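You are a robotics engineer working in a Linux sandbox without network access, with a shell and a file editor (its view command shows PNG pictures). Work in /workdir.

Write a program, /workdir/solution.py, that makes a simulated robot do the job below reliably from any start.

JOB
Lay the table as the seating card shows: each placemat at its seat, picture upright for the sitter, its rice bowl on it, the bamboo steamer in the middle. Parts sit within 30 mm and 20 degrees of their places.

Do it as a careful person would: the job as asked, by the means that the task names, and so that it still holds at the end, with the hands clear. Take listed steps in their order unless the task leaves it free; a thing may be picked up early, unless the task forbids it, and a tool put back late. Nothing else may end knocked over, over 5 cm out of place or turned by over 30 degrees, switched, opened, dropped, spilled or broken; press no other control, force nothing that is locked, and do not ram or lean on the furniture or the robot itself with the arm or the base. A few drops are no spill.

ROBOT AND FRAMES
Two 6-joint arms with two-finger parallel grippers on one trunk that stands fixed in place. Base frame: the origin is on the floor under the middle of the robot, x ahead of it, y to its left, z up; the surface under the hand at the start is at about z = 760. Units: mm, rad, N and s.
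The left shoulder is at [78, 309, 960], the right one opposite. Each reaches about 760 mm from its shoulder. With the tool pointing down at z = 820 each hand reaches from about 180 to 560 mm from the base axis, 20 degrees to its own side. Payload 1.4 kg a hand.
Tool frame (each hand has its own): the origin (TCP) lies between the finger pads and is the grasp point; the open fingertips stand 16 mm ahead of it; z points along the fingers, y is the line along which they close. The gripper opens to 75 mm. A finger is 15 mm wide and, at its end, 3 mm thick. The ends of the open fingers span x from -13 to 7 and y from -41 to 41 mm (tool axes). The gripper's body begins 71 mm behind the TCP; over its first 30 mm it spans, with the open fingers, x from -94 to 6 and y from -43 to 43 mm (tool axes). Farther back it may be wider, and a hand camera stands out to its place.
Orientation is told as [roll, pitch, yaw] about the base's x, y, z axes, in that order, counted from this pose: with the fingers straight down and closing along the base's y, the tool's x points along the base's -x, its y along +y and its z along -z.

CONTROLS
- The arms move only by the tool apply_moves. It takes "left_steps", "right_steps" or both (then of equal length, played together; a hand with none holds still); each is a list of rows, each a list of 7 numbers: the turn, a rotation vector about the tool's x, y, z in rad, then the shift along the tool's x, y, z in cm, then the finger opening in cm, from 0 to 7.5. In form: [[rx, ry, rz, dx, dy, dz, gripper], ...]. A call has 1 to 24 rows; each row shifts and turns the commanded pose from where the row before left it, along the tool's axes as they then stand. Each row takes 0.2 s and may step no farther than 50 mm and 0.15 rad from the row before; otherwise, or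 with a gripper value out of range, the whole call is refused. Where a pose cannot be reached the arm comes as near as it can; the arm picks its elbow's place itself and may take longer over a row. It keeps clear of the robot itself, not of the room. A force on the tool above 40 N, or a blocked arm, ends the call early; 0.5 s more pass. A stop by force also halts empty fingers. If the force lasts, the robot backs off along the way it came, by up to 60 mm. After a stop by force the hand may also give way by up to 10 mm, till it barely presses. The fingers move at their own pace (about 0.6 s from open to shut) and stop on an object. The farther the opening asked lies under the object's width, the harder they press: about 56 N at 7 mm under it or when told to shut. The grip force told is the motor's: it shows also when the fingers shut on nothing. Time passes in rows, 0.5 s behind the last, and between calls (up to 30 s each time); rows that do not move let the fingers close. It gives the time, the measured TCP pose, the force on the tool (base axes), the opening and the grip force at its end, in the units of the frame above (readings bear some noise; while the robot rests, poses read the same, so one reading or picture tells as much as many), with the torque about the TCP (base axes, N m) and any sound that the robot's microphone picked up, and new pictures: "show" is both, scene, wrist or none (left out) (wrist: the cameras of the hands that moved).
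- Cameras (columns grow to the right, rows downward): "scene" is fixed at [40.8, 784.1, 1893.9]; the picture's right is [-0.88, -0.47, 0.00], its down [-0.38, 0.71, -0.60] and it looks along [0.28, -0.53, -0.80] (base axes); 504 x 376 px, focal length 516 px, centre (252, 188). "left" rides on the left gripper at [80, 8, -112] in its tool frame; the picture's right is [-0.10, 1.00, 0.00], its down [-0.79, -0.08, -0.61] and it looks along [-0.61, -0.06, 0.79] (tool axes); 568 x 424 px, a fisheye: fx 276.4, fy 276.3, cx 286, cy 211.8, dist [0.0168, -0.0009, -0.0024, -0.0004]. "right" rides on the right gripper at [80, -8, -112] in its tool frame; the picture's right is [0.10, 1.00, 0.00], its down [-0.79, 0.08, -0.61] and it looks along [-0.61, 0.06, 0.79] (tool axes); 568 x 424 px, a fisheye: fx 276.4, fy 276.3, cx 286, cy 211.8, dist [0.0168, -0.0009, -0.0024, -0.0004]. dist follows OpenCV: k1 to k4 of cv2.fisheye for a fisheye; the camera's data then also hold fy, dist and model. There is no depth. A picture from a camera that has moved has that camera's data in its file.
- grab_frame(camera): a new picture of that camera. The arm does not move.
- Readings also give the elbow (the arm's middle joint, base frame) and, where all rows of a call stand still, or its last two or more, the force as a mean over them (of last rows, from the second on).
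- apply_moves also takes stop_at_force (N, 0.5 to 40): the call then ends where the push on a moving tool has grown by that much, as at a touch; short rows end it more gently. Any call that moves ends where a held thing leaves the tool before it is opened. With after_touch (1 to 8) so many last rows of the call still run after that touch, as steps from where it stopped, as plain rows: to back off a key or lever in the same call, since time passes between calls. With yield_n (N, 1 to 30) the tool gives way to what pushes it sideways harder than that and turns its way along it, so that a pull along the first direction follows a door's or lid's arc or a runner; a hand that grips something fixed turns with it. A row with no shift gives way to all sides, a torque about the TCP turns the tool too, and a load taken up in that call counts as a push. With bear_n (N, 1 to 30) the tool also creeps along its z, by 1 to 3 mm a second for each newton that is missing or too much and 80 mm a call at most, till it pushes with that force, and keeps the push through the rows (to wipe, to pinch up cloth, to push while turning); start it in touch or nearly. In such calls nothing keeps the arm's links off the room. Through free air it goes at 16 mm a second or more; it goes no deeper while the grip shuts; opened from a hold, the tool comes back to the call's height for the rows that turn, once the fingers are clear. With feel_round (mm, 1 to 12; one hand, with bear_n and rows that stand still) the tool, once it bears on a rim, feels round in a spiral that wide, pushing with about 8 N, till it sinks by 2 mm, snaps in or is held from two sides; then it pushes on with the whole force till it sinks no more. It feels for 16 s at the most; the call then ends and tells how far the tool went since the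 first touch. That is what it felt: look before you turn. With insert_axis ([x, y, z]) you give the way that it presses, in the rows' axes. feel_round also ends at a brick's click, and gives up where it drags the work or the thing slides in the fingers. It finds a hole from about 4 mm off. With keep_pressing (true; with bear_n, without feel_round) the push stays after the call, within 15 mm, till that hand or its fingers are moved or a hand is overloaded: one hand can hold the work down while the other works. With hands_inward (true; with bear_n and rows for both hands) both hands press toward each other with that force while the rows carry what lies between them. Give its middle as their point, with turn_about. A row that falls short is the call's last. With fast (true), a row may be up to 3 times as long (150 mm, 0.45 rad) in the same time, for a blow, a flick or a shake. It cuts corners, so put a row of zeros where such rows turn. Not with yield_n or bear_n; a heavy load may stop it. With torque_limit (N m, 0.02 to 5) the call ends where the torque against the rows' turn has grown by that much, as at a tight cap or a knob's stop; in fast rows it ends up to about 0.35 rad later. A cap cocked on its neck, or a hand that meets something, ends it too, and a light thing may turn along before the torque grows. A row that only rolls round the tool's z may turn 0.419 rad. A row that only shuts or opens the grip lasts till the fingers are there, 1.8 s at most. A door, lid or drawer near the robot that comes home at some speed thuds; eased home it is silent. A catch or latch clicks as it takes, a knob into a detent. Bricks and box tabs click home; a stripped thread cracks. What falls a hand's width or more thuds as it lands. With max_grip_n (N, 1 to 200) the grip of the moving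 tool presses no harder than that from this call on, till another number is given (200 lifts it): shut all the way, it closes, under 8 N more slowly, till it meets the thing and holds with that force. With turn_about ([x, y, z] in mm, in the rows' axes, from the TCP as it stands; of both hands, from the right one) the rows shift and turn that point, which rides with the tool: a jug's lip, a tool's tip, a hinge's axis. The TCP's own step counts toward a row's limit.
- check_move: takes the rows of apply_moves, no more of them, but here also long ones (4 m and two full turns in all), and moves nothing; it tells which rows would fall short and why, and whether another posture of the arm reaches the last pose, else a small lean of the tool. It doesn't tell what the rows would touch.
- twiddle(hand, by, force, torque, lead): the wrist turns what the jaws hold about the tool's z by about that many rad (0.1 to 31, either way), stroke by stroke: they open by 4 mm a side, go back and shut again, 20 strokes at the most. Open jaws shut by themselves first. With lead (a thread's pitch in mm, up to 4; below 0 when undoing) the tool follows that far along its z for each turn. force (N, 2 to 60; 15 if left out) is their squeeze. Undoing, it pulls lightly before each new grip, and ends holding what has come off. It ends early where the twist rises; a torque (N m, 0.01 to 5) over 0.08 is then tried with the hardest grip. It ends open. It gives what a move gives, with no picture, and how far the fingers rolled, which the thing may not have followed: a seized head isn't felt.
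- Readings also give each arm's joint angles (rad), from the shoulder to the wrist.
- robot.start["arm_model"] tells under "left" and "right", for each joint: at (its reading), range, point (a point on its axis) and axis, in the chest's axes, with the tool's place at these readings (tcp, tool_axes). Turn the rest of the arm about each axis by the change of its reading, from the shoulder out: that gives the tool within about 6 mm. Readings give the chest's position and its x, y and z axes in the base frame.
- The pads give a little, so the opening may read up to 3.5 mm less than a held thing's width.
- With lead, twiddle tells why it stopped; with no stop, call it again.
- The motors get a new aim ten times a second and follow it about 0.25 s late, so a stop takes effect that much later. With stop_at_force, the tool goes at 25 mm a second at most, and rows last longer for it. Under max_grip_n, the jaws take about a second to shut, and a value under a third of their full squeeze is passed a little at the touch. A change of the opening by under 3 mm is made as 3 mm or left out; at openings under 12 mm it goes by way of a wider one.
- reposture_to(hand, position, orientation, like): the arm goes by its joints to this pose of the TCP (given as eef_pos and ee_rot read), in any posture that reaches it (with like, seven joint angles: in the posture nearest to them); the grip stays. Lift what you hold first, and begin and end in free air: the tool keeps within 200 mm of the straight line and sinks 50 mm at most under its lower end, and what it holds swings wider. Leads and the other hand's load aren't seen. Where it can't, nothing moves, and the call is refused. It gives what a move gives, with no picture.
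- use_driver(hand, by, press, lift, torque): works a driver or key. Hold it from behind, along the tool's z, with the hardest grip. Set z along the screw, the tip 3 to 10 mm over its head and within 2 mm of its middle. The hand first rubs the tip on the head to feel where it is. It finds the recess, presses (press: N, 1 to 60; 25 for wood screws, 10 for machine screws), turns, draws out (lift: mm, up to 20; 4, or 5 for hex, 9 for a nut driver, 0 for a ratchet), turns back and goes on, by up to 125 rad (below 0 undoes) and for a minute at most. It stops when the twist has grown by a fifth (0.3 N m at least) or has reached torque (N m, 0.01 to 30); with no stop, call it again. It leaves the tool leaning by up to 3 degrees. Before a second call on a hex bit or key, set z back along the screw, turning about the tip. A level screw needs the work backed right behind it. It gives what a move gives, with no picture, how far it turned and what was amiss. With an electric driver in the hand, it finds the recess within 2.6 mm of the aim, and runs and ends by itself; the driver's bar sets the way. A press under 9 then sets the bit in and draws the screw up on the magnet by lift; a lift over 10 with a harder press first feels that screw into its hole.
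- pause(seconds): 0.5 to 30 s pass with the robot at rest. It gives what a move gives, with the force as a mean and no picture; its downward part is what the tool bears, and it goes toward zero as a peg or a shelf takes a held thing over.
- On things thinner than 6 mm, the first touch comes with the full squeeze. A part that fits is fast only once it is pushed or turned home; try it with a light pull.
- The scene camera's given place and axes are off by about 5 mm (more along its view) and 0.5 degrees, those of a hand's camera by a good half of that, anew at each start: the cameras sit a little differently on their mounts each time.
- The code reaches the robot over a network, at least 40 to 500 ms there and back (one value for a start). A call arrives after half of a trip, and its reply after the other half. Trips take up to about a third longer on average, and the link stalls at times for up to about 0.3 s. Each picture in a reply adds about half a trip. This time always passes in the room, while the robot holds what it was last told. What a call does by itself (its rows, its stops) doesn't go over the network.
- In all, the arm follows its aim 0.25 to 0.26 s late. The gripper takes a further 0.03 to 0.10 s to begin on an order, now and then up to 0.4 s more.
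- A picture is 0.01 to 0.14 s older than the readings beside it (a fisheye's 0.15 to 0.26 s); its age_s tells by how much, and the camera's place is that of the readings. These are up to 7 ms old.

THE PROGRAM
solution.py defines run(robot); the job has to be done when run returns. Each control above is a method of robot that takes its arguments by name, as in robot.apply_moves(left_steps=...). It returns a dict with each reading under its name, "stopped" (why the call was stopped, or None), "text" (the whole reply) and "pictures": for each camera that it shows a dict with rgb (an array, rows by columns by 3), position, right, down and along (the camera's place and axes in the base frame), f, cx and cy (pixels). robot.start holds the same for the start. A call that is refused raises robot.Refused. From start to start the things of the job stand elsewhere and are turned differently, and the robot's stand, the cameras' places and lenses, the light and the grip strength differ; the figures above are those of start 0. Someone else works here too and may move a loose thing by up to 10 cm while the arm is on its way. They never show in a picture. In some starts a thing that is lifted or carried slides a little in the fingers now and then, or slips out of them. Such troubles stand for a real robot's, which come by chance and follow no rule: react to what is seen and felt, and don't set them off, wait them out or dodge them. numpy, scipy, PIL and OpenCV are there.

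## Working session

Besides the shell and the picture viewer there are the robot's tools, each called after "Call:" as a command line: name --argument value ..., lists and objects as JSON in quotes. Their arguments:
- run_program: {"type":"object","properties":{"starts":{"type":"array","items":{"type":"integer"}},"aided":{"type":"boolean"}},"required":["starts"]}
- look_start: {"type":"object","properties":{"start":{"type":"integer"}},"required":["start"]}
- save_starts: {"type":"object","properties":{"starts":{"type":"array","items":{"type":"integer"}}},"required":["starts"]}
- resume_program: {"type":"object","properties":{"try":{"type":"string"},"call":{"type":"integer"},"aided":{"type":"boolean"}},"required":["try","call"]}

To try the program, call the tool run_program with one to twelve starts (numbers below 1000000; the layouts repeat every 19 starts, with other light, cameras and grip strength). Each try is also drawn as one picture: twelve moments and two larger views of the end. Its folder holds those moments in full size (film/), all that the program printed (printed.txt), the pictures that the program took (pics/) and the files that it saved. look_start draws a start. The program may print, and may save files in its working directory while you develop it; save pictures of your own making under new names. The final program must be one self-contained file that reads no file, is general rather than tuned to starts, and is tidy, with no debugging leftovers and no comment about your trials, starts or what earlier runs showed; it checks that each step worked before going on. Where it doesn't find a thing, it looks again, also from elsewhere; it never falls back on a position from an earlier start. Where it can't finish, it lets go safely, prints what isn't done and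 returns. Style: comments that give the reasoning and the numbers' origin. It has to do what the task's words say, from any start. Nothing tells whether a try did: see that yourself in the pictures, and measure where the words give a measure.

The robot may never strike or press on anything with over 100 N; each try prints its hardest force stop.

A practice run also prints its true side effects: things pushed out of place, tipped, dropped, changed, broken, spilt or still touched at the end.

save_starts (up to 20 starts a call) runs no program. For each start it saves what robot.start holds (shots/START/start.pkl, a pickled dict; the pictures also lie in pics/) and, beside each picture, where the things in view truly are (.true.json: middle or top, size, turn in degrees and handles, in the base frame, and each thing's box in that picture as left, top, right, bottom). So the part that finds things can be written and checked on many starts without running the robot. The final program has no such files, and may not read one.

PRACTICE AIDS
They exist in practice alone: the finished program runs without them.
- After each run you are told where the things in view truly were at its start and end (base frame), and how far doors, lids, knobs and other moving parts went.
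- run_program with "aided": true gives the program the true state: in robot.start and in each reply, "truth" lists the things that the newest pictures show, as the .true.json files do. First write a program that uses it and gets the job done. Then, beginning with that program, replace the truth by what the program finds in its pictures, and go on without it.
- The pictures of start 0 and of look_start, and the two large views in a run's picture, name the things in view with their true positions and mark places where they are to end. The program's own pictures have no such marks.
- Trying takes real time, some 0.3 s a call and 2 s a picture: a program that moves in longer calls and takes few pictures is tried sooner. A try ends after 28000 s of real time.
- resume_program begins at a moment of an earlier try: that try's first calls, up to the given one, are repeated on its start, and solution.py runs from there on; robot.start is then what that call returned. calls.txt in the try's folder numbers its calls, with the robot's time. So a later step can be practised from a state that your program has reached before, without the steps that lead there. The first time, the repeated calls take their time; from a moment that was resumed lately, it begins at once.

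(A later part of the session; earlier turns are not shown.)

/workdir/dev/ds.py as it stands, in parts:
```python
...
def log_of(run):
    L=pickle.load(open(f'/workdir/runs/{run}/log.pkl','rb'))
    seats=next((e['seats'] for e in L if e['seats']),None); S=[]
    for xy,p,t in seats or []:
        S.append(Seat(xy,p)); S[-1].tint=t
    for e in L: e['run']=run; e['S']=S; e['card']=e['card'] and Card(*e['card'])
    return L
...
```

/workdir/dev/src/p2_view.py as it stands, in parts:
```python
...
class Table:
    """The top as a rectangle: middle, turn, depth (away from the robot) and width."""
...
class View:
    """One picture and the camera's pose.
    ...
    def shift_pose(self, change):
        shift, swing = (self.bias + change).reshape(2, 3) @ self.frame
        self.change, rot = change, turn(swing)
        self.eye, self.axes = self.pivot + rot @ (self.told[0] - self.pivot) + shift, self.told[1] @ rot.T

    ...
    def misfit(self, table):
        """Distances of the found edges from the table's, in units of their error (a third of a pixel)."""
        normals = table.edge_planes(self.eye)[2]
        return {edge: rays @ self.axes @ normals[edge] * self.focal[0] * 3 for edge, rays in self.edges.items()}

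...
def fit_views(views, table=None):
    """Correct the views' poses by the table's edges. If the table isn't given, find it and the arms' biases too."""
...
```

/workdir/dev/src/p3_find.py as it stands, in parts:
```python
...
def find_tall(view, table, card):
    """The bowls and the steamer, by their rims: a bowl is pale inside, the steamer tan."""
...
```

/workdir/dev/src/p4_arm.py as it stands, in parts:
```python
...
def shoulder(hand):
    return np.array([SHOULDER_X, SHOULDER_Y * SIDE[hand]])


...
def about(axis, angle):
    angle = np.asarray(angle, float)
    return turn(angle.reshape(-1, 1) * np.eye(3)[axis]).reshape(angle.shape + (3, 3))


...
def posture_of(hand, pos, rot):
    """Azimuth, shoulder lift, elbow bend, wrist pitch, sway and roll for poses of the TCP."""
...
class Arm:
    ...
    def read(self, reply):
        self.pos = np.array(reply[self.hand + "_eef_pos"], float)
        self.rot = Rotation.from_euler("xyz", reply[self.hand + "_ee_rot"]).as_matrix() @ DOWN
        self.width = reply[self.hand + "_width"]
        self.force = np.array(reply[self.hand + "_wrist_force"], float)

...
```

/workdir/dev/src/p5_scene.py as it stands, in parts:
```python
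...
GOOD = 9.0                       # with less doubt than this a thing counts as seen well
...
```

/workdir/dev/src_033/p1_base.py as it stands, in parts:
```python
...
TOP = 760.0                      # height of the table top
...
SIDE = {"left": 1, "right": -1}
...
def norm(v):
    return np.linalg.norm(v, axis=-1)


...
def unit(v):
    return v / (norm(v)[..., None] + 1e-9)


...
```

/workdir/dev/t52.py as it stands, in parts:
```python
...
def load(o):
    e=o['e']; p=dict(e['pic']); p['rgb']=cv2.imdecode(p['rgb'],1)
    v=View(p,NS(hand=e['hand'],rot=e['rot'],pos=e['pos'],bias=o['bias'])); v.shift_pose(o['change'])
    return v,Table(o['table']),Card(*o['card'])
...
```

```bash
cd /workdir/dev; sed -n 1,12p t50.py; cat > t72.py <<'E'
exec(open('ds.py').read())
from multiprocessing import Pool
# dataset of edge rays and thing rays, for re-fitting poses offline
def prep(run):
    d='/workdir/runs/'+run; L=log_of(run); out=[]
    files=sorted(f for f in glob.glob(d+'/pics/*.png') if not os.path.basename(f).startswith('000'))
    for i,e in enumerate(L):
        if e['table'] is None or e['tag']!='look_from' or i<len(L)-40: continue
        p=dict(e['pic']); p['rgb']=cv2.imread(files[i])[...,::-1] if i<len(files) and files[i].endswith(e['hand']+'.png') and len(files)==len(L) else cv2.imdecode(p['rgb'],1)
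        v=View(p,NS(hand=e['hand'],rot=e['rot'],pos=e['pos'],bias=e['bias'])); table=Table(e['table']); fit_views([v],table)
        T=np.array([t['centre'] for t in e['truth'] if 'bowl' in t['name'] or 'steamer' in t['name']]); th=[]
        for t in find_tall(v,table,e['card']):
            k=norm(T[:,:2]-t.xy).argmin(); z=T[k,2]+t.height/2
            t.xy+=(v.eye[:2]-t.xy)*(z-TOP-t.height)/(v.eye[2]-TOP-t.height)
            if t.doubt<GOOD+4 and norm(T[k,:2]-t.xy)<40: th.append(dict(kind=t.kind,doubt=t.doubt,xy=t.xy,true=T[k,:2],z=z,ray=v.axes@unit(np.r_[t.xy,z]-v.eye)))
        out.append(dict(run=run,i=i,hand=e['hand'],things=th,eye=v.eye,edges=v.edges,change=v.change,bias=v.bias,told=v.told,pos=e['pos'],rot=e['rot'],rolled=v.rolled,table=table.values))
    return out
if __name__=='__main__':
    runs=[r.split('/')[-2] for r in sorted(glob.glob('/workdir/runs/03[47]*/log.pkl'))]
    with Pool(2) as P: S=sum(P.map(prep,runs),[])
    pickle.dump(S,open('/tmp/F.pkl','wb')); print(len(S))
E
OMP_NUM_THREADS=1 timeout 570 python3 t72.py
```

```text
import sys
exec(open('ds.py').read())
def vof(L,i):
    table=Table(next(e['table'] for e in L if e['table'] is not None)); card0=next(e['card'] for e in L if e['card'])
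    bias={h:next((e['bias'] for e in L if e['hand']==h and e['table'] is not None),np.zeros(6)) for h in SIDE}
    e=L[i]; p=dict(e['pic']); p['rgb']=cv2.imdecode(p['rgb'],1)
    v=View(p,NS(hand=e['hand'],rot=e['rot'],pos=e['pos'],bias=e['bias'] if e['table'] is not None else bias[e['hand']]))
    fit_views([v],table); return v,table,e['card'] or card0,e
if __name__=='__main__':
  ims=[]
  for a in sys.argv[1:]:
    r,idx=a.split(':'); L=log_of(r)
608
```

```bash
cd /workdir/dev; cat > t73.py <<'E'
exec(open('ds.py').read())
from collections import defaultdict
S=pickle.load(open('/tmp/F.pkl','rb'))
# run offset: mean error of things near the ends seen with an end edge
OFF={}
for run in {s['run'] for s in S}:
    e=[t['xy']-t['true'] for s in S if s['run']==run and ({0,2}&set(s['edges'])) for t in s['things'] if abs(t['true'][1]-s['table'][1])>380 and t['doubt']<GOOD]
    OFF[run]=np.median(e,0) if e else np.zeros(2)
if __name__=='__main__':
  G=defaultdict(list)
  for s in S:
    for t in s['things']:
        if t['doubt']>=GOOD or s['rolled']: continue
        l=t['true']-s['table'][:2]
        reg='end' if abs(l[1])>380 else ('side' if abs(l[1])>150 else 'near' if l[0]<-150 else 'mid')
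        G[reg,s['hand'],tuple(sorted(s['edges']))].append(t['xy']-t['true']-OFF[s['run']])
  for k in sorted(G):
    if len(G[k])>4: print(k,len(G[k]),np.mean(G[k],0),np.std(G[k],0))
  for run in sorted(OFF):
    print(run[4:],OFF[run],[(h[0],np.round(np.mean([(t['xy']-t['true']-OFF[run])[1] for s in S if s['run']==run and s['hand']==h and not s['rolled'] for t in s['things'] if t['doubt']<GOOD and abs(t['true'][1]-s['table'][1])<150] or [np.nan]),0)) for h in SIDE])
E
python3 t73.py | sed 's/np.float64//g'
```

```text
('end', 'left', (0, 1, 2, 3)) 17 [0.9 0.4] [1.9 1.2]
('end', 'left', (0, 1, 3)) 9 [1.6 1. ] [2.5 0.8]
('end', 'left', (0, 2, 3)) 22 [ 2.1 -0.5] [3.9 1.8]
('end', 'left', (0, 3)) 74 [ 1.8 -0.6] [3.  1.4]
('end', 'left', (2, 3)) 5 [1.8 0.8] [4.8 1.3]
('end', 'left', (3,)) 5 [1.8 1. ] [1.5 0.5]
('end', 'right', (0, 1)) 86 [-0.7 -0.3] [3.  1.3]
('end', 'right', (0, 1, 2)) 47 [-2.1  1.3] [3.6 1.9]
('end', 'right', (0, 1, 2, 3)) 13 [-1.   0.8] [1.7 2.7]
('end', 'right', (1, 2)) 17 [-2.5  0.9] [4.6 1.9]
('mid', 'left', (0, 1, 2)) 6 [-2.6  3.2] [1. 4.]
('mid', 'left', (0, 1, 3)) 18 [-1.   1.8] [2.6 4.8]
('mid', 'right', (0, 1)) 17 [ 0.4 -0.7] [1.4 2.1]
('mid', 'right', (0, 2, 3)) 11 [ 0.6 -2.7] [1.8 4.8]
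('mid', 'right', (0, 3)) 25 [-1.8  0.8] [2.2 5.3]
('near', 'left', (0, 2)) 15 [ 0.2 -1.5] [2.3 6.8]
('near', 'left', (2,)) 18 [0.  3.1] [2.2 6.9]
('near', 'right', (0, 1, 2)) 6 [-0.7  3.3] [1.2 2.4]
('near', 'right', (0, 2, 3)) 10 [-1.1  3.3] [2.1 7.4]
('near', 'right', (2,)) 8 [ 1.7 -3.1] [2.7 5. ]
('side', 'left', (0, 1, 2)) 10 [-0.4  3.6] [0.8 4.4]
('side', 'left', (0, 1, 2, 3)) 25 [-1.1  0.9] [1.6 2.5]
('side', 'left', (0, 1, 3)) 54 [ 1.4 -0.3] [3.3 3.1]
('side', 'left', (0, 2)) 18 [0.2 1.6] [2.8 5.5]
('side', 'left', (0, 2, 3)) 7 [ 1.3 -0.2] [1.3 2.7]
('side', 'left', (0, 3)) 71 [ 2.2 -1.2] [2.6 2.5]
('side', 'left', (2, 3)) 8 [-1.   0.2] [1.6 1.6]
('side', 'left', (3,)) 5 [1.4 2. ] [1.6 1.5]
('side', 'right', (0, 1)) 117 [-1.6 -0.7] [2.6 2.8]
('side', 'right', (0, 1, 2)) 34 [-1.1  1.4] [1.8 2.4]
('side', 'right', (0, 1, 2, 3)) 20 [0.1 0.8] [1.4 2.3]
('side', 'right', (0, 2)) 15 [-0.3  0.8] [1.9 8.1]
('side', 'right', (0, 2, 3)) 20 [-0.7 -0.4] [2.2 4.4]
('side', 'right', (0, 3)) 24 [-2.9  1.4] [3.8 5.2]
('side', 'right', (1, 2)) 12 [-3.8  1.1] [3.6 2.1]
start21 [-1.6 -2.5] [('l', (10.0)), ('r', (5.0))]
start23 [-4.1 -4.9] [('l', (8.0)), ('r', (2.0))]
start25 [ 1.1 -3.2] [('l', (-0.0)), ('r', (0.0))]
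start27 [-1.1  2.3] [('l', (-3.0)), ('r', (-6.0))]
start28 [ 1.  -0.8] [('l', (-1.0)), ('r', (4.0))]
start29 [-6.7 -1.1] [('l', (4.0)), ('r', (-3.0))]
start30 [-3.9  1.8] [('l', (-3.0)), ('r', (-8.0))]
start32 [ 0.7 -2.4] [('l', (6.0)), ('r', (-9.0))]
start33 [-4.7  2.1] [('l', (-15.0)), ('r', (2.0))]
start34 [-1.3 -1.4] [('l', (0.0)), ('r', (-3.0))]
start36 [3.3 0. ] [('l', (-13.0)), ('r', (4.0))]
start37 [-4.5 -0.8] [('l', (-4.0)), ('r', (-1.0))]
start38 [-3.5  0.5] [('l', (0.0)), ('r', (-1.0))]
start39 [ 3.4 -2.1] [('l', (2.0)), ('r', (4.0))]
start40 [ 1.7 -8.6] [('l', (11.0)), ('r', (9.0))]
start41 [0.3 0.6] [('l', (-3.0)), ('r', (-1.0))]
start42 [ 0.5 -5.2] [('l', (8.0)), ('r', (5.0))]
start43 [ 1.4 -3.5] [('l', (2.0)), ('r', (2.0))]
start46 [ 3.6 -0.7] [('l', (3.0)), ('r', (-3.0))]
start49 [ 0.8 -1.5] [('l', (-3.0)), ('r', (-2.0))]
start50 [-2.9  0.5] [('l', (-1.0)), ('r', (9.0))]
start51 [2.4 0.5] [('l', (6.0)), ('r', (-8.0))]
start56 [-3.4  0.3] [('l', (-6.0)), ('r', (-3.0))]
```

```bash
cd /workdir/dev; cat > t74.py <<'E'
exec(open('t73.py').read().split("if __name__")[0])
class V(View):
    def __init__(s,e):
        s.told=e['told']; s.hand=e['hand']; s.post=posture_of(s.hand,e['pos'],e['rot']); s.pivot=e['pos']; s.frame=about(2,s.post[5])@e['rot'].T
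        s.bias=np.zeros(6); s.edges=e['edges']; s.focal=np.array([276.,276]); s.e=e
SC=np.repeat([10,.06],3)
out=[]
for run in sorted(OFF):
    Vs=[V(s) for s in S if s['run']==run and not s['rolled']]
    tv=Vs[0].e['table'].copy(); tv[:2]-=OFF[run]
    for it in range(2):
      table=Table(tv); res=[]
      for v in Vs:
        def f(x):
            v.shift_pose(x*SC); r=[x]+list(v.misfit(table).values())
            for t in v.e['things']:
                r.append((v.axes@unit(np.r_[t['true'],t['z']]-v.eye)-t['ray'])*276*2)
            return np.concatenate(r)
        r=least_squares(f,np.zeros(6),method='lm'); v.x=r.x*SC; v.sd=np.sqrt(np.diag(np.linalg.inv(r.jac.T@r.jac)))*SC; v.cost=r.cost
      break
    for v in Vs:
        if v.sd[:3].max()<3 and v.cost<15: out.append(dict(run=run,hand=v.hand,x=np.r_[v.x[:3],np.degrees(v.x[3:])],post=np.degrees(v.post),r=norm(v.pivot[:2]-shoulder(v.hand)),i=v.e['i']))
pickle.dump(out,open('/tmp/G.pkl','wb'))
M=[];D=[];P=[]
for run in sorted(OFF):
    for h in SIDE:
        A=[o for o in out if o['run']==run and o['hand']==h]
        if len(A)<5: continue
        X=np.array([o['x'] for o in A]); M.append(X.mean(0)); D+=list(X-X.mean(0)); p=np.array([[o['post'][0]*SIDE[h],o['r']] for o in A]); P+=list(p-p.mean(0))
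print(len(out),'mean',np.mean(M,0),'sd between',np.std(M,0),'within',np.std(D,0))
print(np.corrcoef(np.c_[D,P].T).round(2)*10)
for run in ('034_start33','034_start36','034_start32'):
    for o in sorted([o for o in out if o['run']==run],key=lambda o:(o['hand'],o['post'][0])): 
        if o['hand']==('right' if '32' in run else 'left'): print(run[4:],o['i'],o['hand'][0],'az %.0f r %.0f pitch %.0f'%(o['post'][0],o['r'],o['post'][3]),o['x'])
E
python3 t74.py
```

```text
426 mean [ 1.1  0.9 -1.   0.8 -0.2  0.1] sd between [3.5 2.7 3.5 1.1 2.4 2.1] within [1.9 4.4 2.5 0.5 0.4 0.2]
[[10.  -0.4 -1.6  1.2 -4.3  0.1 -1.9  2.4]
 [-0.4 10.  -0.1  2.  -0.2  0.8  1.2  1.7]
 [-1.6 -0.1 10.   0.  -0.9 -0.7  0.9  0.5]
 [ 1.2  2.   0.  10.  -3.2 -0.7 -0.6 -0.1]
 [-4.3 -0.2 -0.9 -3.2 10.   1.8  1.9  0.6]
 [ 0.1  0.8 -0.7 -0.7  1.8 10.   2.3  2. ]
 [-1.9  1.2  0.9 -0.6  1.9  2.3 10.   1. ]
 [ 2.4  1.7  0.5 -0.1  0.6  2.   1.  10. ]]
start33 104 l az -8 r 470 pitch 151 [10.9  2.6  9.8 -0.7  3.6 -3.8]
start33 75 l az -8 r 484 pitch 154 [12.6  0.9  9.5 -0.4  3.4 -3. ]
start33 73 l az -8 r 476 pitch 153 [12.9  2.8  9.4 -0.5  3.4 -3.3]
start33 79 l az 9 r 260 pitch 174 [ 2.5 -3.8  1.7 -0.7  4.4 -3.7]
start33 83 l az 17 r 421 pitch 169 [ 7.2 -4.7  8.4  0.2  3.3 -3.3]
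start33 81 l az 17 r 393 pitch 174 [ 7.  -3.4  9.9 -0.1  2.3 -3.5]
start33 105 l az 18 r 427 pitch 170 [ 7.9 -3.7  8.5  0.3  3.3 -3.4]
start33 71 l az 35 r 300 pitch 174 [  6.9 -11.1   1.7   0.    3.6  -3.6]
start36 102 l az -35 r 262 pitch 177 [ 9.5  5.8  1.6  1.8  2.4 -2.1]
start36 89 l az -10 r 474 pitch 154 [ 8.   2.1  1.3  2.1  2.5 -1.6]
start36 87 l az -9 r 469 pitch 154 [ 8.7  2.1  1.7  2.   2.5 -1.5]
start36 85 l az -8 r 464 pitch 154 [ 8.6  5.1  1.8  2.1  2.4 -1.8]
start36 91 l az -8 r 477 pitch 154 [ 8.   4.3  2.5  2.3  2.4 -1.5]
start36 81 l az -7 r 476 pitch 153 [ 9.   5.4  2.2  2.1  2.3 -1.8]
start36 111 l az -7 r 479 pitch 153 [ 7.5  5.5  1.6  2.1  2.4 -2. ]
start36 83 l az -7 r 478 pitch 152 [ 9.1  4.2  2.4  2.3  2.3 -1.6]
start36 95 l az 5 r 260 pitch 176 [ 3.7  0.9 -2.1  2.5  2.2 -2. ]
start36 101 l az 15 r 416 pitch 171 [ 5.8  0.4  0.4  2.8  2.2 -1.6]
start36 112 l az 15 r 424 pitch 170 [ 5.7  0.4  0.1  2.9  2.1 -1.7]
start36 99 l az 16 r 426 pitch 171 [ 5.5  0.5  1.2  3.   2.1 -1.8]
start36 97 l az 16 r 400 pitch 175 [ 4.1  2.   0.5  3.3  2.3 -2.1]
start36 79 l az 31 r 311 pitch 176 [ 4.4 -4.  -1.4  3.2  2.1 -1.8]
start32 75 r az -63 r 372 pitch 176 [ -3.5 -14.1   1.6   2.6  -2.7  -2.6]
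start32 100 r az -36 r 310 pitch 182 [  0.4  -8.6 -10.4   1.5  -1.   -1.7]
start32 85 r az -31 r 434 pitch 161 [-1.1 -4.5 -5.9  2.7 -2.1 -1.7]
start32 87 r az -31 r 434 pitch 163 [ 0.1 -2.9 -5.3  2.8 -2.1 -1.8]
start32 105 r az -31 r 433 pitch 161 [-0.5 -3.4 -6.   2.8 -2.1 -1.8]
start32 83 r az -30 r 441 pitch 162 [ 0.5 -1.7 -5.7  2.9 -2.  -1.9]
start32 77 r az -4 r 464 pitch 156 [-5.9  5.7 -0.9  3.1 -2.1 -1.7]
start32 104 r az -4 r 455 pitch 156 [-3.9  1.7 -3.1  2.6 -2.4 -2.2]
start32 102 r az 27 r 428 pitch 168 [-7.5  3.8  0.3  2.3 -2.7 -2.4]
start32 103 r az 44 r 309 pitch 181 [-8.4  4.1 -3.4  2.5 -2.8 -3.4]
```

```bash
cd /workdir/dev; cat > t75.py <<'E'
exec(open('t74.py').read().split("SC=np")[0])
def evaluate(doubt,label,gain=None):
    G=defaultdict(list)
    for s in S:
        if s['rolled']: continue
        v=V(s); v.bias=s['bias']; table=Table(s['table']); D=doubt(v)
        def f(x):
            v.shift_pose(x*D); return np.concatenate([x]+list(v.misfit(table).values()))
        f(least_squares(f,np.zeros(6),method='lm').x)
        for t in s['things']:
            if t['doubt']>=GOOD: continue
            ray=t['ray']@v.axes; xy=v.eye[:2]+ray[:2]*(t['z']-v.eye[2])/ray[2]; l=t['true']-s['table'][:2]
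            reg='end' if abs(l[1])>380 else ('side' if abs(l[1])>150 else 'near' if l[0]<-150 else 'mid')
            G[reg].append(xy-t['true']-OFF[s['run']])
    print(label,*[f"{k} {np.sqrt(np.mean(np.square(G[k]),0))} max {norm(np.array(G[k])).max():.0f}" for k in ('end','side','mid','near')],sep=' | ')
if __name__=='__main__':
  for d in ([3.5,3.5,3.5,.69,.69,.69],[2.2,7,2.8,.55,.45,.3],[2.2,10,2.8,.5,.4,.3],[3,6,3,.5,.5,.3],[6,6,3,.5,.5,.3],[2,4,2.5,.5,.4,.25],[10,10,5,.5,.5,.3],[4,10,3,.3,.3,.3]):
    evaluate(lambda v:np.r_[d[:3],np.radians(d[3:])],d)
E
python3 t75.py
```

```text
[3.5, 3.5, 3.5, 0.69, 0.69, 0.69] | end [3.6 1.8] max 18 | side [3.1 3.6] max 16 | mid [4.3 4.9] max 34 | near [2.8 6.7] max 18
[2.2, 7, 2.8, 0.55, 0.45, 0.3] | end [3.5 1.7] max 17 | side [3.  3.2] max 17 | mid [4.2 4.3] max 34 | near [2.7 5.5] max 13
[2.2, 10, 2.8, 0.5, 0.4, 0.3] | end [3.5 1.7] max 17 | side [3.  3.2] max 18 | mid [4.2 4. ] max 34 | near [2.7 5.4] max 13
[3, 6, 3, 0.5, 0.5, 0.3] | end [3.5 1.8] max 17 | side [3.  3.3] max 17 | mid [4.2 4.4] max 34 | near [2.7 5.7] max 15
[6, 6, 3, 0.5, 0.5, 0.3] | end [3.7 1.8] max 18 | side [3.1 3.5] max 16 | mid [4.3 4.6] max 35 | near [2.8 6.7] max 18
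[2, 4, 2.5, 0.5, 0.4, 0.25] | end [3.5 1.7] max 17 | side [3.  3.3] max 17 | mid [4.2 4.7] max 34 | near [2.7 5.8] max 14
[10, 10, 5, 0.5, 0.5, 0.3] | end [3.7 1.9] max 18 | side [3.2 3.6] max 17 | mid [4.5 4.4] max 37 | near [2.8 6.8] max 21
[4, 10, 3, 0.3, 0.3, 0.3] | end [3.7 2. ] max 17 | side [3.  3.4] max 18 | mid [4.3 4.5] max 37 | near [2.7 5.6] max 15
```

```bash
cd /workdir; wc -l dev/src/*; cat dev/build.sh
```

```text
    64 dev/src/p1_base.py
   191 dev/src/p2_view.py
   326 dev/src/p3_find.py
   176 dev/src/p4_arm.py
   223 dev/src/p5_scene.py
   379 dev/src/p6_acts.py
   163 dev/src/p7_look.py
   424 dev/src/p8_job.py
  1946 total
cd /workdir/dev; cat src/p*.py "$@" > ../solution.py
```

```bash
cd /workdir; cat dev/src/p1*.py dev/src/p2*.py
```

```text
import re
from itertools import product

import cv2
import numpy as np
from scipy.optimize import least_squares, linear_sum_assignment
from scipy.sparse import coo_matrix
from scipy.sparse.csgraph import dijkstra
from scipy.spatial.transform import Rotation

TOP = 760.0                      # height of the table top
TABLE_SIZE = (700.0, 1240.0)     # depth and width as measured; its place is fitted in every run
MAT_R, MAT_H = 85.0, 4.0         # sizes of the things, mm
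BOWL_R, BOWL_H = 57.0, 58.0
STEAMER_R, STEAMER_H = 88.0, 52.0
PLATE_X, PLATE_Y, PLATE_Z = 165.0, 410.0, 842.0     # the plate that carries the arms
SIDE = {"left": 1, "right": -1}
UP = np.array([0.0, 0.0, 1.0])
QUARTER = np.pi / 2


def norm(v):
    return np.linalg.norm(v, axis=-1)


def dot(a, b):
    return (a * b).sum(-1)


def unit(v):
    return v / (norm(v)[..., None] + 1e-9)


def towards(angle):
    return np.stack([np.cos(angle), np.sin(angle)], -1)


def bearing(v):
    return np.arctan2(v[..., 1], v[..., 0])


def wrap(angle):
    return (angle + np.pi) % (2 * np.pi) - np.pi


def at_height(xy, z):
    xy = np.asarray(xy, float)
    return np.concatenate([xy, np.broadcast_to(z, xy.shape[:-1])[..., None]], -1)


def turn(rotvec):
    return Rotation.from_rotvec(rotvec).as_matrix()


def spin(xy, angle):
    c, s = np.cos(angle), np.sin(angle)
    return np.asarray(xy) @ np.array([[c, s], [-s, c]])


def segment_distance(xy, a, b):
    share = np.clip(dot(xy - a, b - a) / (dot(b - a, b - a) + 1e-9), 0, 1)
    return norm(xy - a - share[..., None] * (b - a))


# ---------------------------------------------------------------- pictures and the table

# Outline of the open left hand in its own picture, with 8 px to spare; the right is its mirror image.
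HAND_OUTLINE = np.array([(212, 168), (232, 172), (236, 290), (352, 285), (344, 160), (366, 158), (392, 192),
                         (462, 245), (487, 302), (440, 365), (432, 400), (410, 424), (190, 424), (160, 395),
                         (158, 360), (108, 305), (140, 243), (190, 200)])
CORNERS = np.array([(1, 1), (1, -1), (-1, -1), (-1, 1)]) / 2


def side_planes(corners, eye):
    """For each side of a rectangle its ends as seen from the eye, and the normal of their plane, pointing outward."""
    first, second = corners - eye, np.roll(corners, -1, 0) - eye
    return unit(first), unit(second), -unit(np.cross(first, second))


class Table:
    """The top as a rectangle: middle, turn, depth (away from the robot) and width."""

    def __init__(self, values):
        self.values = np.array(values, float)
        self.middle, self.yaw, self.size = self.values[:2], self.values[2], self.values[3:]

    def to_base(self, local):
        return self.middle + spin(local, self.yaw)

    def margin(self, xy):
        """How far inside the nearest edge a point lies."""
        return (self.size / 2 - np.abs(spin(xy - self.middle, -self.yaw))).min(-1)

    def edge_planes(self, eye):
        return side_planes(at_height(self.to_base(CORNERS * self.size), TOP), eye)


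class View:
    """One picture and the camera's pose.

    A hand camera's pose as told is off by some degrees about the fingertips. Most of that stays the same
    in the axes of the wrist (the arm's bias); the rest (change) is fitted to the table's edges in each picture.
    """

    def __init__(self, picture, arm=None):
        self.rgb = np.asarray(picture["rgb"], np.float32)
        self.told = (np.array(picture["position"], float),
                     np.array([picture["right"], picture["down"], picture["along"]], float))
        hand = self.hand = arm and arm.hand
        roll = posture_of(hand, arm.pos, arm.rot)[5] if arm else 0.0
        self.rolled = abs(roll) > 0.5       # the bias is learnt with little roll, and holds less well with more
        self.pivot, self.frame = (arm.pos, about(2, roll) @ arm.rot.T) if arm else self.told
        self.bias = arm.bias if arm else np.zeros(6)
        self.doubt = np.repeat([3.5, 0.012] if arm else [5.0, 0.008], 3)     # mm and rad
        self.shift_pose(np.zeros(6))
        self.focal = np.array([picture["f"], picture.get("fy", picture["f"])])
        self.centre = np.array([picture["cx"], picture["cy"]])
        self.dist = picture["dist"] if hand else (1 / 3, 2 / 15, 17 / 315, 62 / 2835)     # a pinhole: the series of tan
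        height, width = self.rgb.shape[:2]
        rows, columns = np.indices((height, width))
        self.clear = (np.hypot(columns - self.centre[0], rows - self.centre[1]) < 304).astype(np.uint8)   # lens's rim
        self.clear[:2] = self.clear[-2:] = self.clear[:, :2] = self.clear[:, -2:] = 0
        if hand:
            outline = HAND_OUTLINE if hand == "left" else HAND_OUTLINE * (-1, 1) + (width, 0)
            cv2.fillPoly(self.clear, [outline.astype(np.int32)], 0)
        # The wood is far redder than anything on or around it, in light and in shade.
        soft = cv2.GaussianBlur(self.rgb, (0, 0), 0.8)
        red = (soft[..., 0] - soft[..., 1]) / (soft[..., 0] + 15)
        reddish = red[(red > 0.38) & (self.clear > 0)]
        self.wood = red / (np.median(reddish) if len(reddish) > 500 else 0.53)
        self.edges = {}

    def bend(self, angle):
        return 1 + sum(k * angle ** (2 * i + 2) for i, k in enumerate(self.dist))

    def project(self, points):
        q = (points - self.eye) @ self.axes.T
        angle = np.minimum(np.arctan2(norm(q[..., :2]), q[..., 2]), 1.4)
        return self.centre + self.focal * unit(q[..., :2]) * (angle * self.bend(angle))[..., None]

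    def own_rays(self, pixels):
        """Unit rays in the camera's own axes."""
        q = (pixels - self.centre) / self.focal
        angle = norm(q)
        for _ in range(5):
            angle = norm(q) / self.bend(angle)
        return at_height(unit(q) * np.sin(angle)[..., None], np.cos(angle))

    def sample(self, image, points):
        """The image's values where these points (rows by columns by 3) show."""
        pixels = self.project(points).astype(np.float32)
        return cv2.remap(image, pixels[..., 0], pixels[..., 1], cv2.INTER_LINEAR)

    def shift_pose(self, change):
        shift, swing = (self.bias + change).reshape(2, 3) @ self.frame
        self.change, rot = change, turn(swing)
        self.eye, self.axes = self.pivot + rot @ (self.told[0] - self.pivot) + shift, self.told[1] @ rot.T

    def red_patches(self):
        """Masks of the larger patches that are about as red as the wood, the largest first."""
        mask = cv2.morphologyEx((self.wood > 0.55).astype(np.uint8), cv2.MORPH_OPEN, np.ones((3, 3)))
        _, labels, stats, _ = cv2.connectedComponentsWithStats(mask * self.clear, connectivity=4)
        areas = stats[1:, cv2.CC_STAT_AREA]
        return [(labels == 1 + i).astype(np.uint8) for i in np.argsort(-areas) if areas[i] > 1000]

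    def border_of(self, mask, midway=0.5):
        """Points on the sharp border of a red patch, where its redness is midway, and the way inward at each."""
        border = (mask > cv2.erode(mask, np.ones((3, 3)))) & (cv2.erode(self.clear, np.ones((5, 5))) > 0)
        soft = cv2.GaussianBlur(self.wood, (0, 0), 1.0)
        slope = np.stack(np.gradient(soft)[::-1], -1)[border]
        sharp = norm(slope) > 0.08                  # the border of a glare is much softer than an edge
        slope, pixels, level = slope[sharp], np.argwhere(border)[sharp, ::-1], soft[border][sharp]
        return pixels + slope * ((midway - level) / norm(slope) ** 2)[:, None], unit(slope)

    def find_edges(self, table, slack):
        """Collect rays along each edge of the table, within slack (rad) of where it is expected."""
        self.edges = {}
        patches = self.red_patches()
        if not patches:
            return
        pixels, inward = self.border_of(patches[0])
        own = self.own_rays(pixels)
        rays = own @ self.axes
        outward = unit(self.own_rays(pixels - inward) @ self.axes - rays)
        crossing = self.eye + rays * ((PLATE_Z - self.eye[2]) / np.minimum(rays[:, 2], -1e-3))[:, None]
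        outward[(crossing[:, 0] < PLATE_X + 12) & (np.abs(crossing[:, 1]) < PLATE_Y + 20)] = 0   # the plate's edge
        rng = np.random.default_rng(0)
        for edge, (first, second, normal) in enumerate(zip(*table.edge_planes(self.eye))):
            near = ((np.abs(rays @ normal) < slack) & (outward @ normal > 0.9)
                    & (np.cross(rays, first) @ normal > -slack) & (np.cross(second, rays) @ normal > -slack))
            if near.sum() < 25 or normal[2] < -0.12:      # seen from outside, the top's side passes for the top
                continue
            pairs = rays[near][rng.integers(near.sum(), size=(2, 150))]
            trials = unit(np.cross(*pairs))
            trials = (trials * np.sign(trials @ normal)[:, None])[np.abs(trials @ normal) > np.cos(slack)]
            if not len(trials):
                continue
            off = rays[near] @ trials.T * self.focal[0]
            # An edge has no wood beyond it: that tells it from the foot of the card.
            best = ((np.abs(off) < 0.8).sum(0) - (off > 3).sum(0)).argmax()
            on = np.abs(off[:, best]) < 1.0
            if on.sum() >= 25:
                # Two points stand for the line: the means of its halves.
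                line = own[near][on]
                order = (line @ self.axes @ (second - first)).argsort()
                self.edges[edge] = unit(np.array([half.mean(0) for half in np.array_split(line[order], 2)]))

    def misfit(self, table):
        """Distances of the found edges from the table's, in units of their error (a third of a pixel)."""
        normals = table.edge_planes(self.eye)[2]
        return {edge: rays @ self.axes @ normals[edge] * self.focal[0] * 3 for edge, rays in self.edges.items()}

    def strain(self, table):
        return sum(part @ part for part in [self.change / self.doubt, *self.misfit(table).values()])

    def strain_without(self, edge, table):
        def misfits(x):
            self.shift_pose(x * self.doubt)
            return np.concatenate([x] + [part for other, part in self.misfit(table).items() if other != edge])

        return least_squares(misfits, np.zeros(6), method="lm").cost


def fit_views(views, table=None):
    """Correct the views' poses by the table's edges. If the table isn't given, find it and the arms' biases too."""
    unknown = table is None

    def apply(x):
        # Each number counts in units of its doubt. The table is looked for in front of the robot.
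        for view, change in zip(views, x[:6 * len(views)].reshape(-1, 6)):
            if unknown and view.hand:
                view.bias = x[-12:].reshape(2, 6)[int(view.hand == "left")] * np.repeat([3.0, 0.05], 3)
            view.shift_pose(change * view.doubt)
        return Table([535, 0, 0, *TABLE_SIZE] + x[-17:-12] * [100, 100, 0.2, 3, 3]) if unknown else table

    def misfits(x):
        fitted = apply(x)
        return np.concatenate([x] + [part for view in views for part in view.misfit(fitted).values()])

    x = np.zeros(6 * len(views) + 17 * unknown)
    for slack in (0.2, 0.08, 0.04) if unknown else (0.06, 0.025):
        fitted = apply(x)
        for view in views:
            view.find_edges(fitted, slack)
        # Drop what can't be an edge: the one whose loss helps most, while the view fits badly.
        while True:
            x = least_squares(misfits, x, method="lm", max_nfev=8 * len(x)).x
            fitted = apply(x)
            worst = max(views, key=lambda view: view.strain(fitted))
            if worst.strain(fitted) < 22 or not worst.edges:
                break
            del worst.edges[min(worst.edges, key=lambda edge: worst.strain_without(edge, fitted))]
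    return fitted
```

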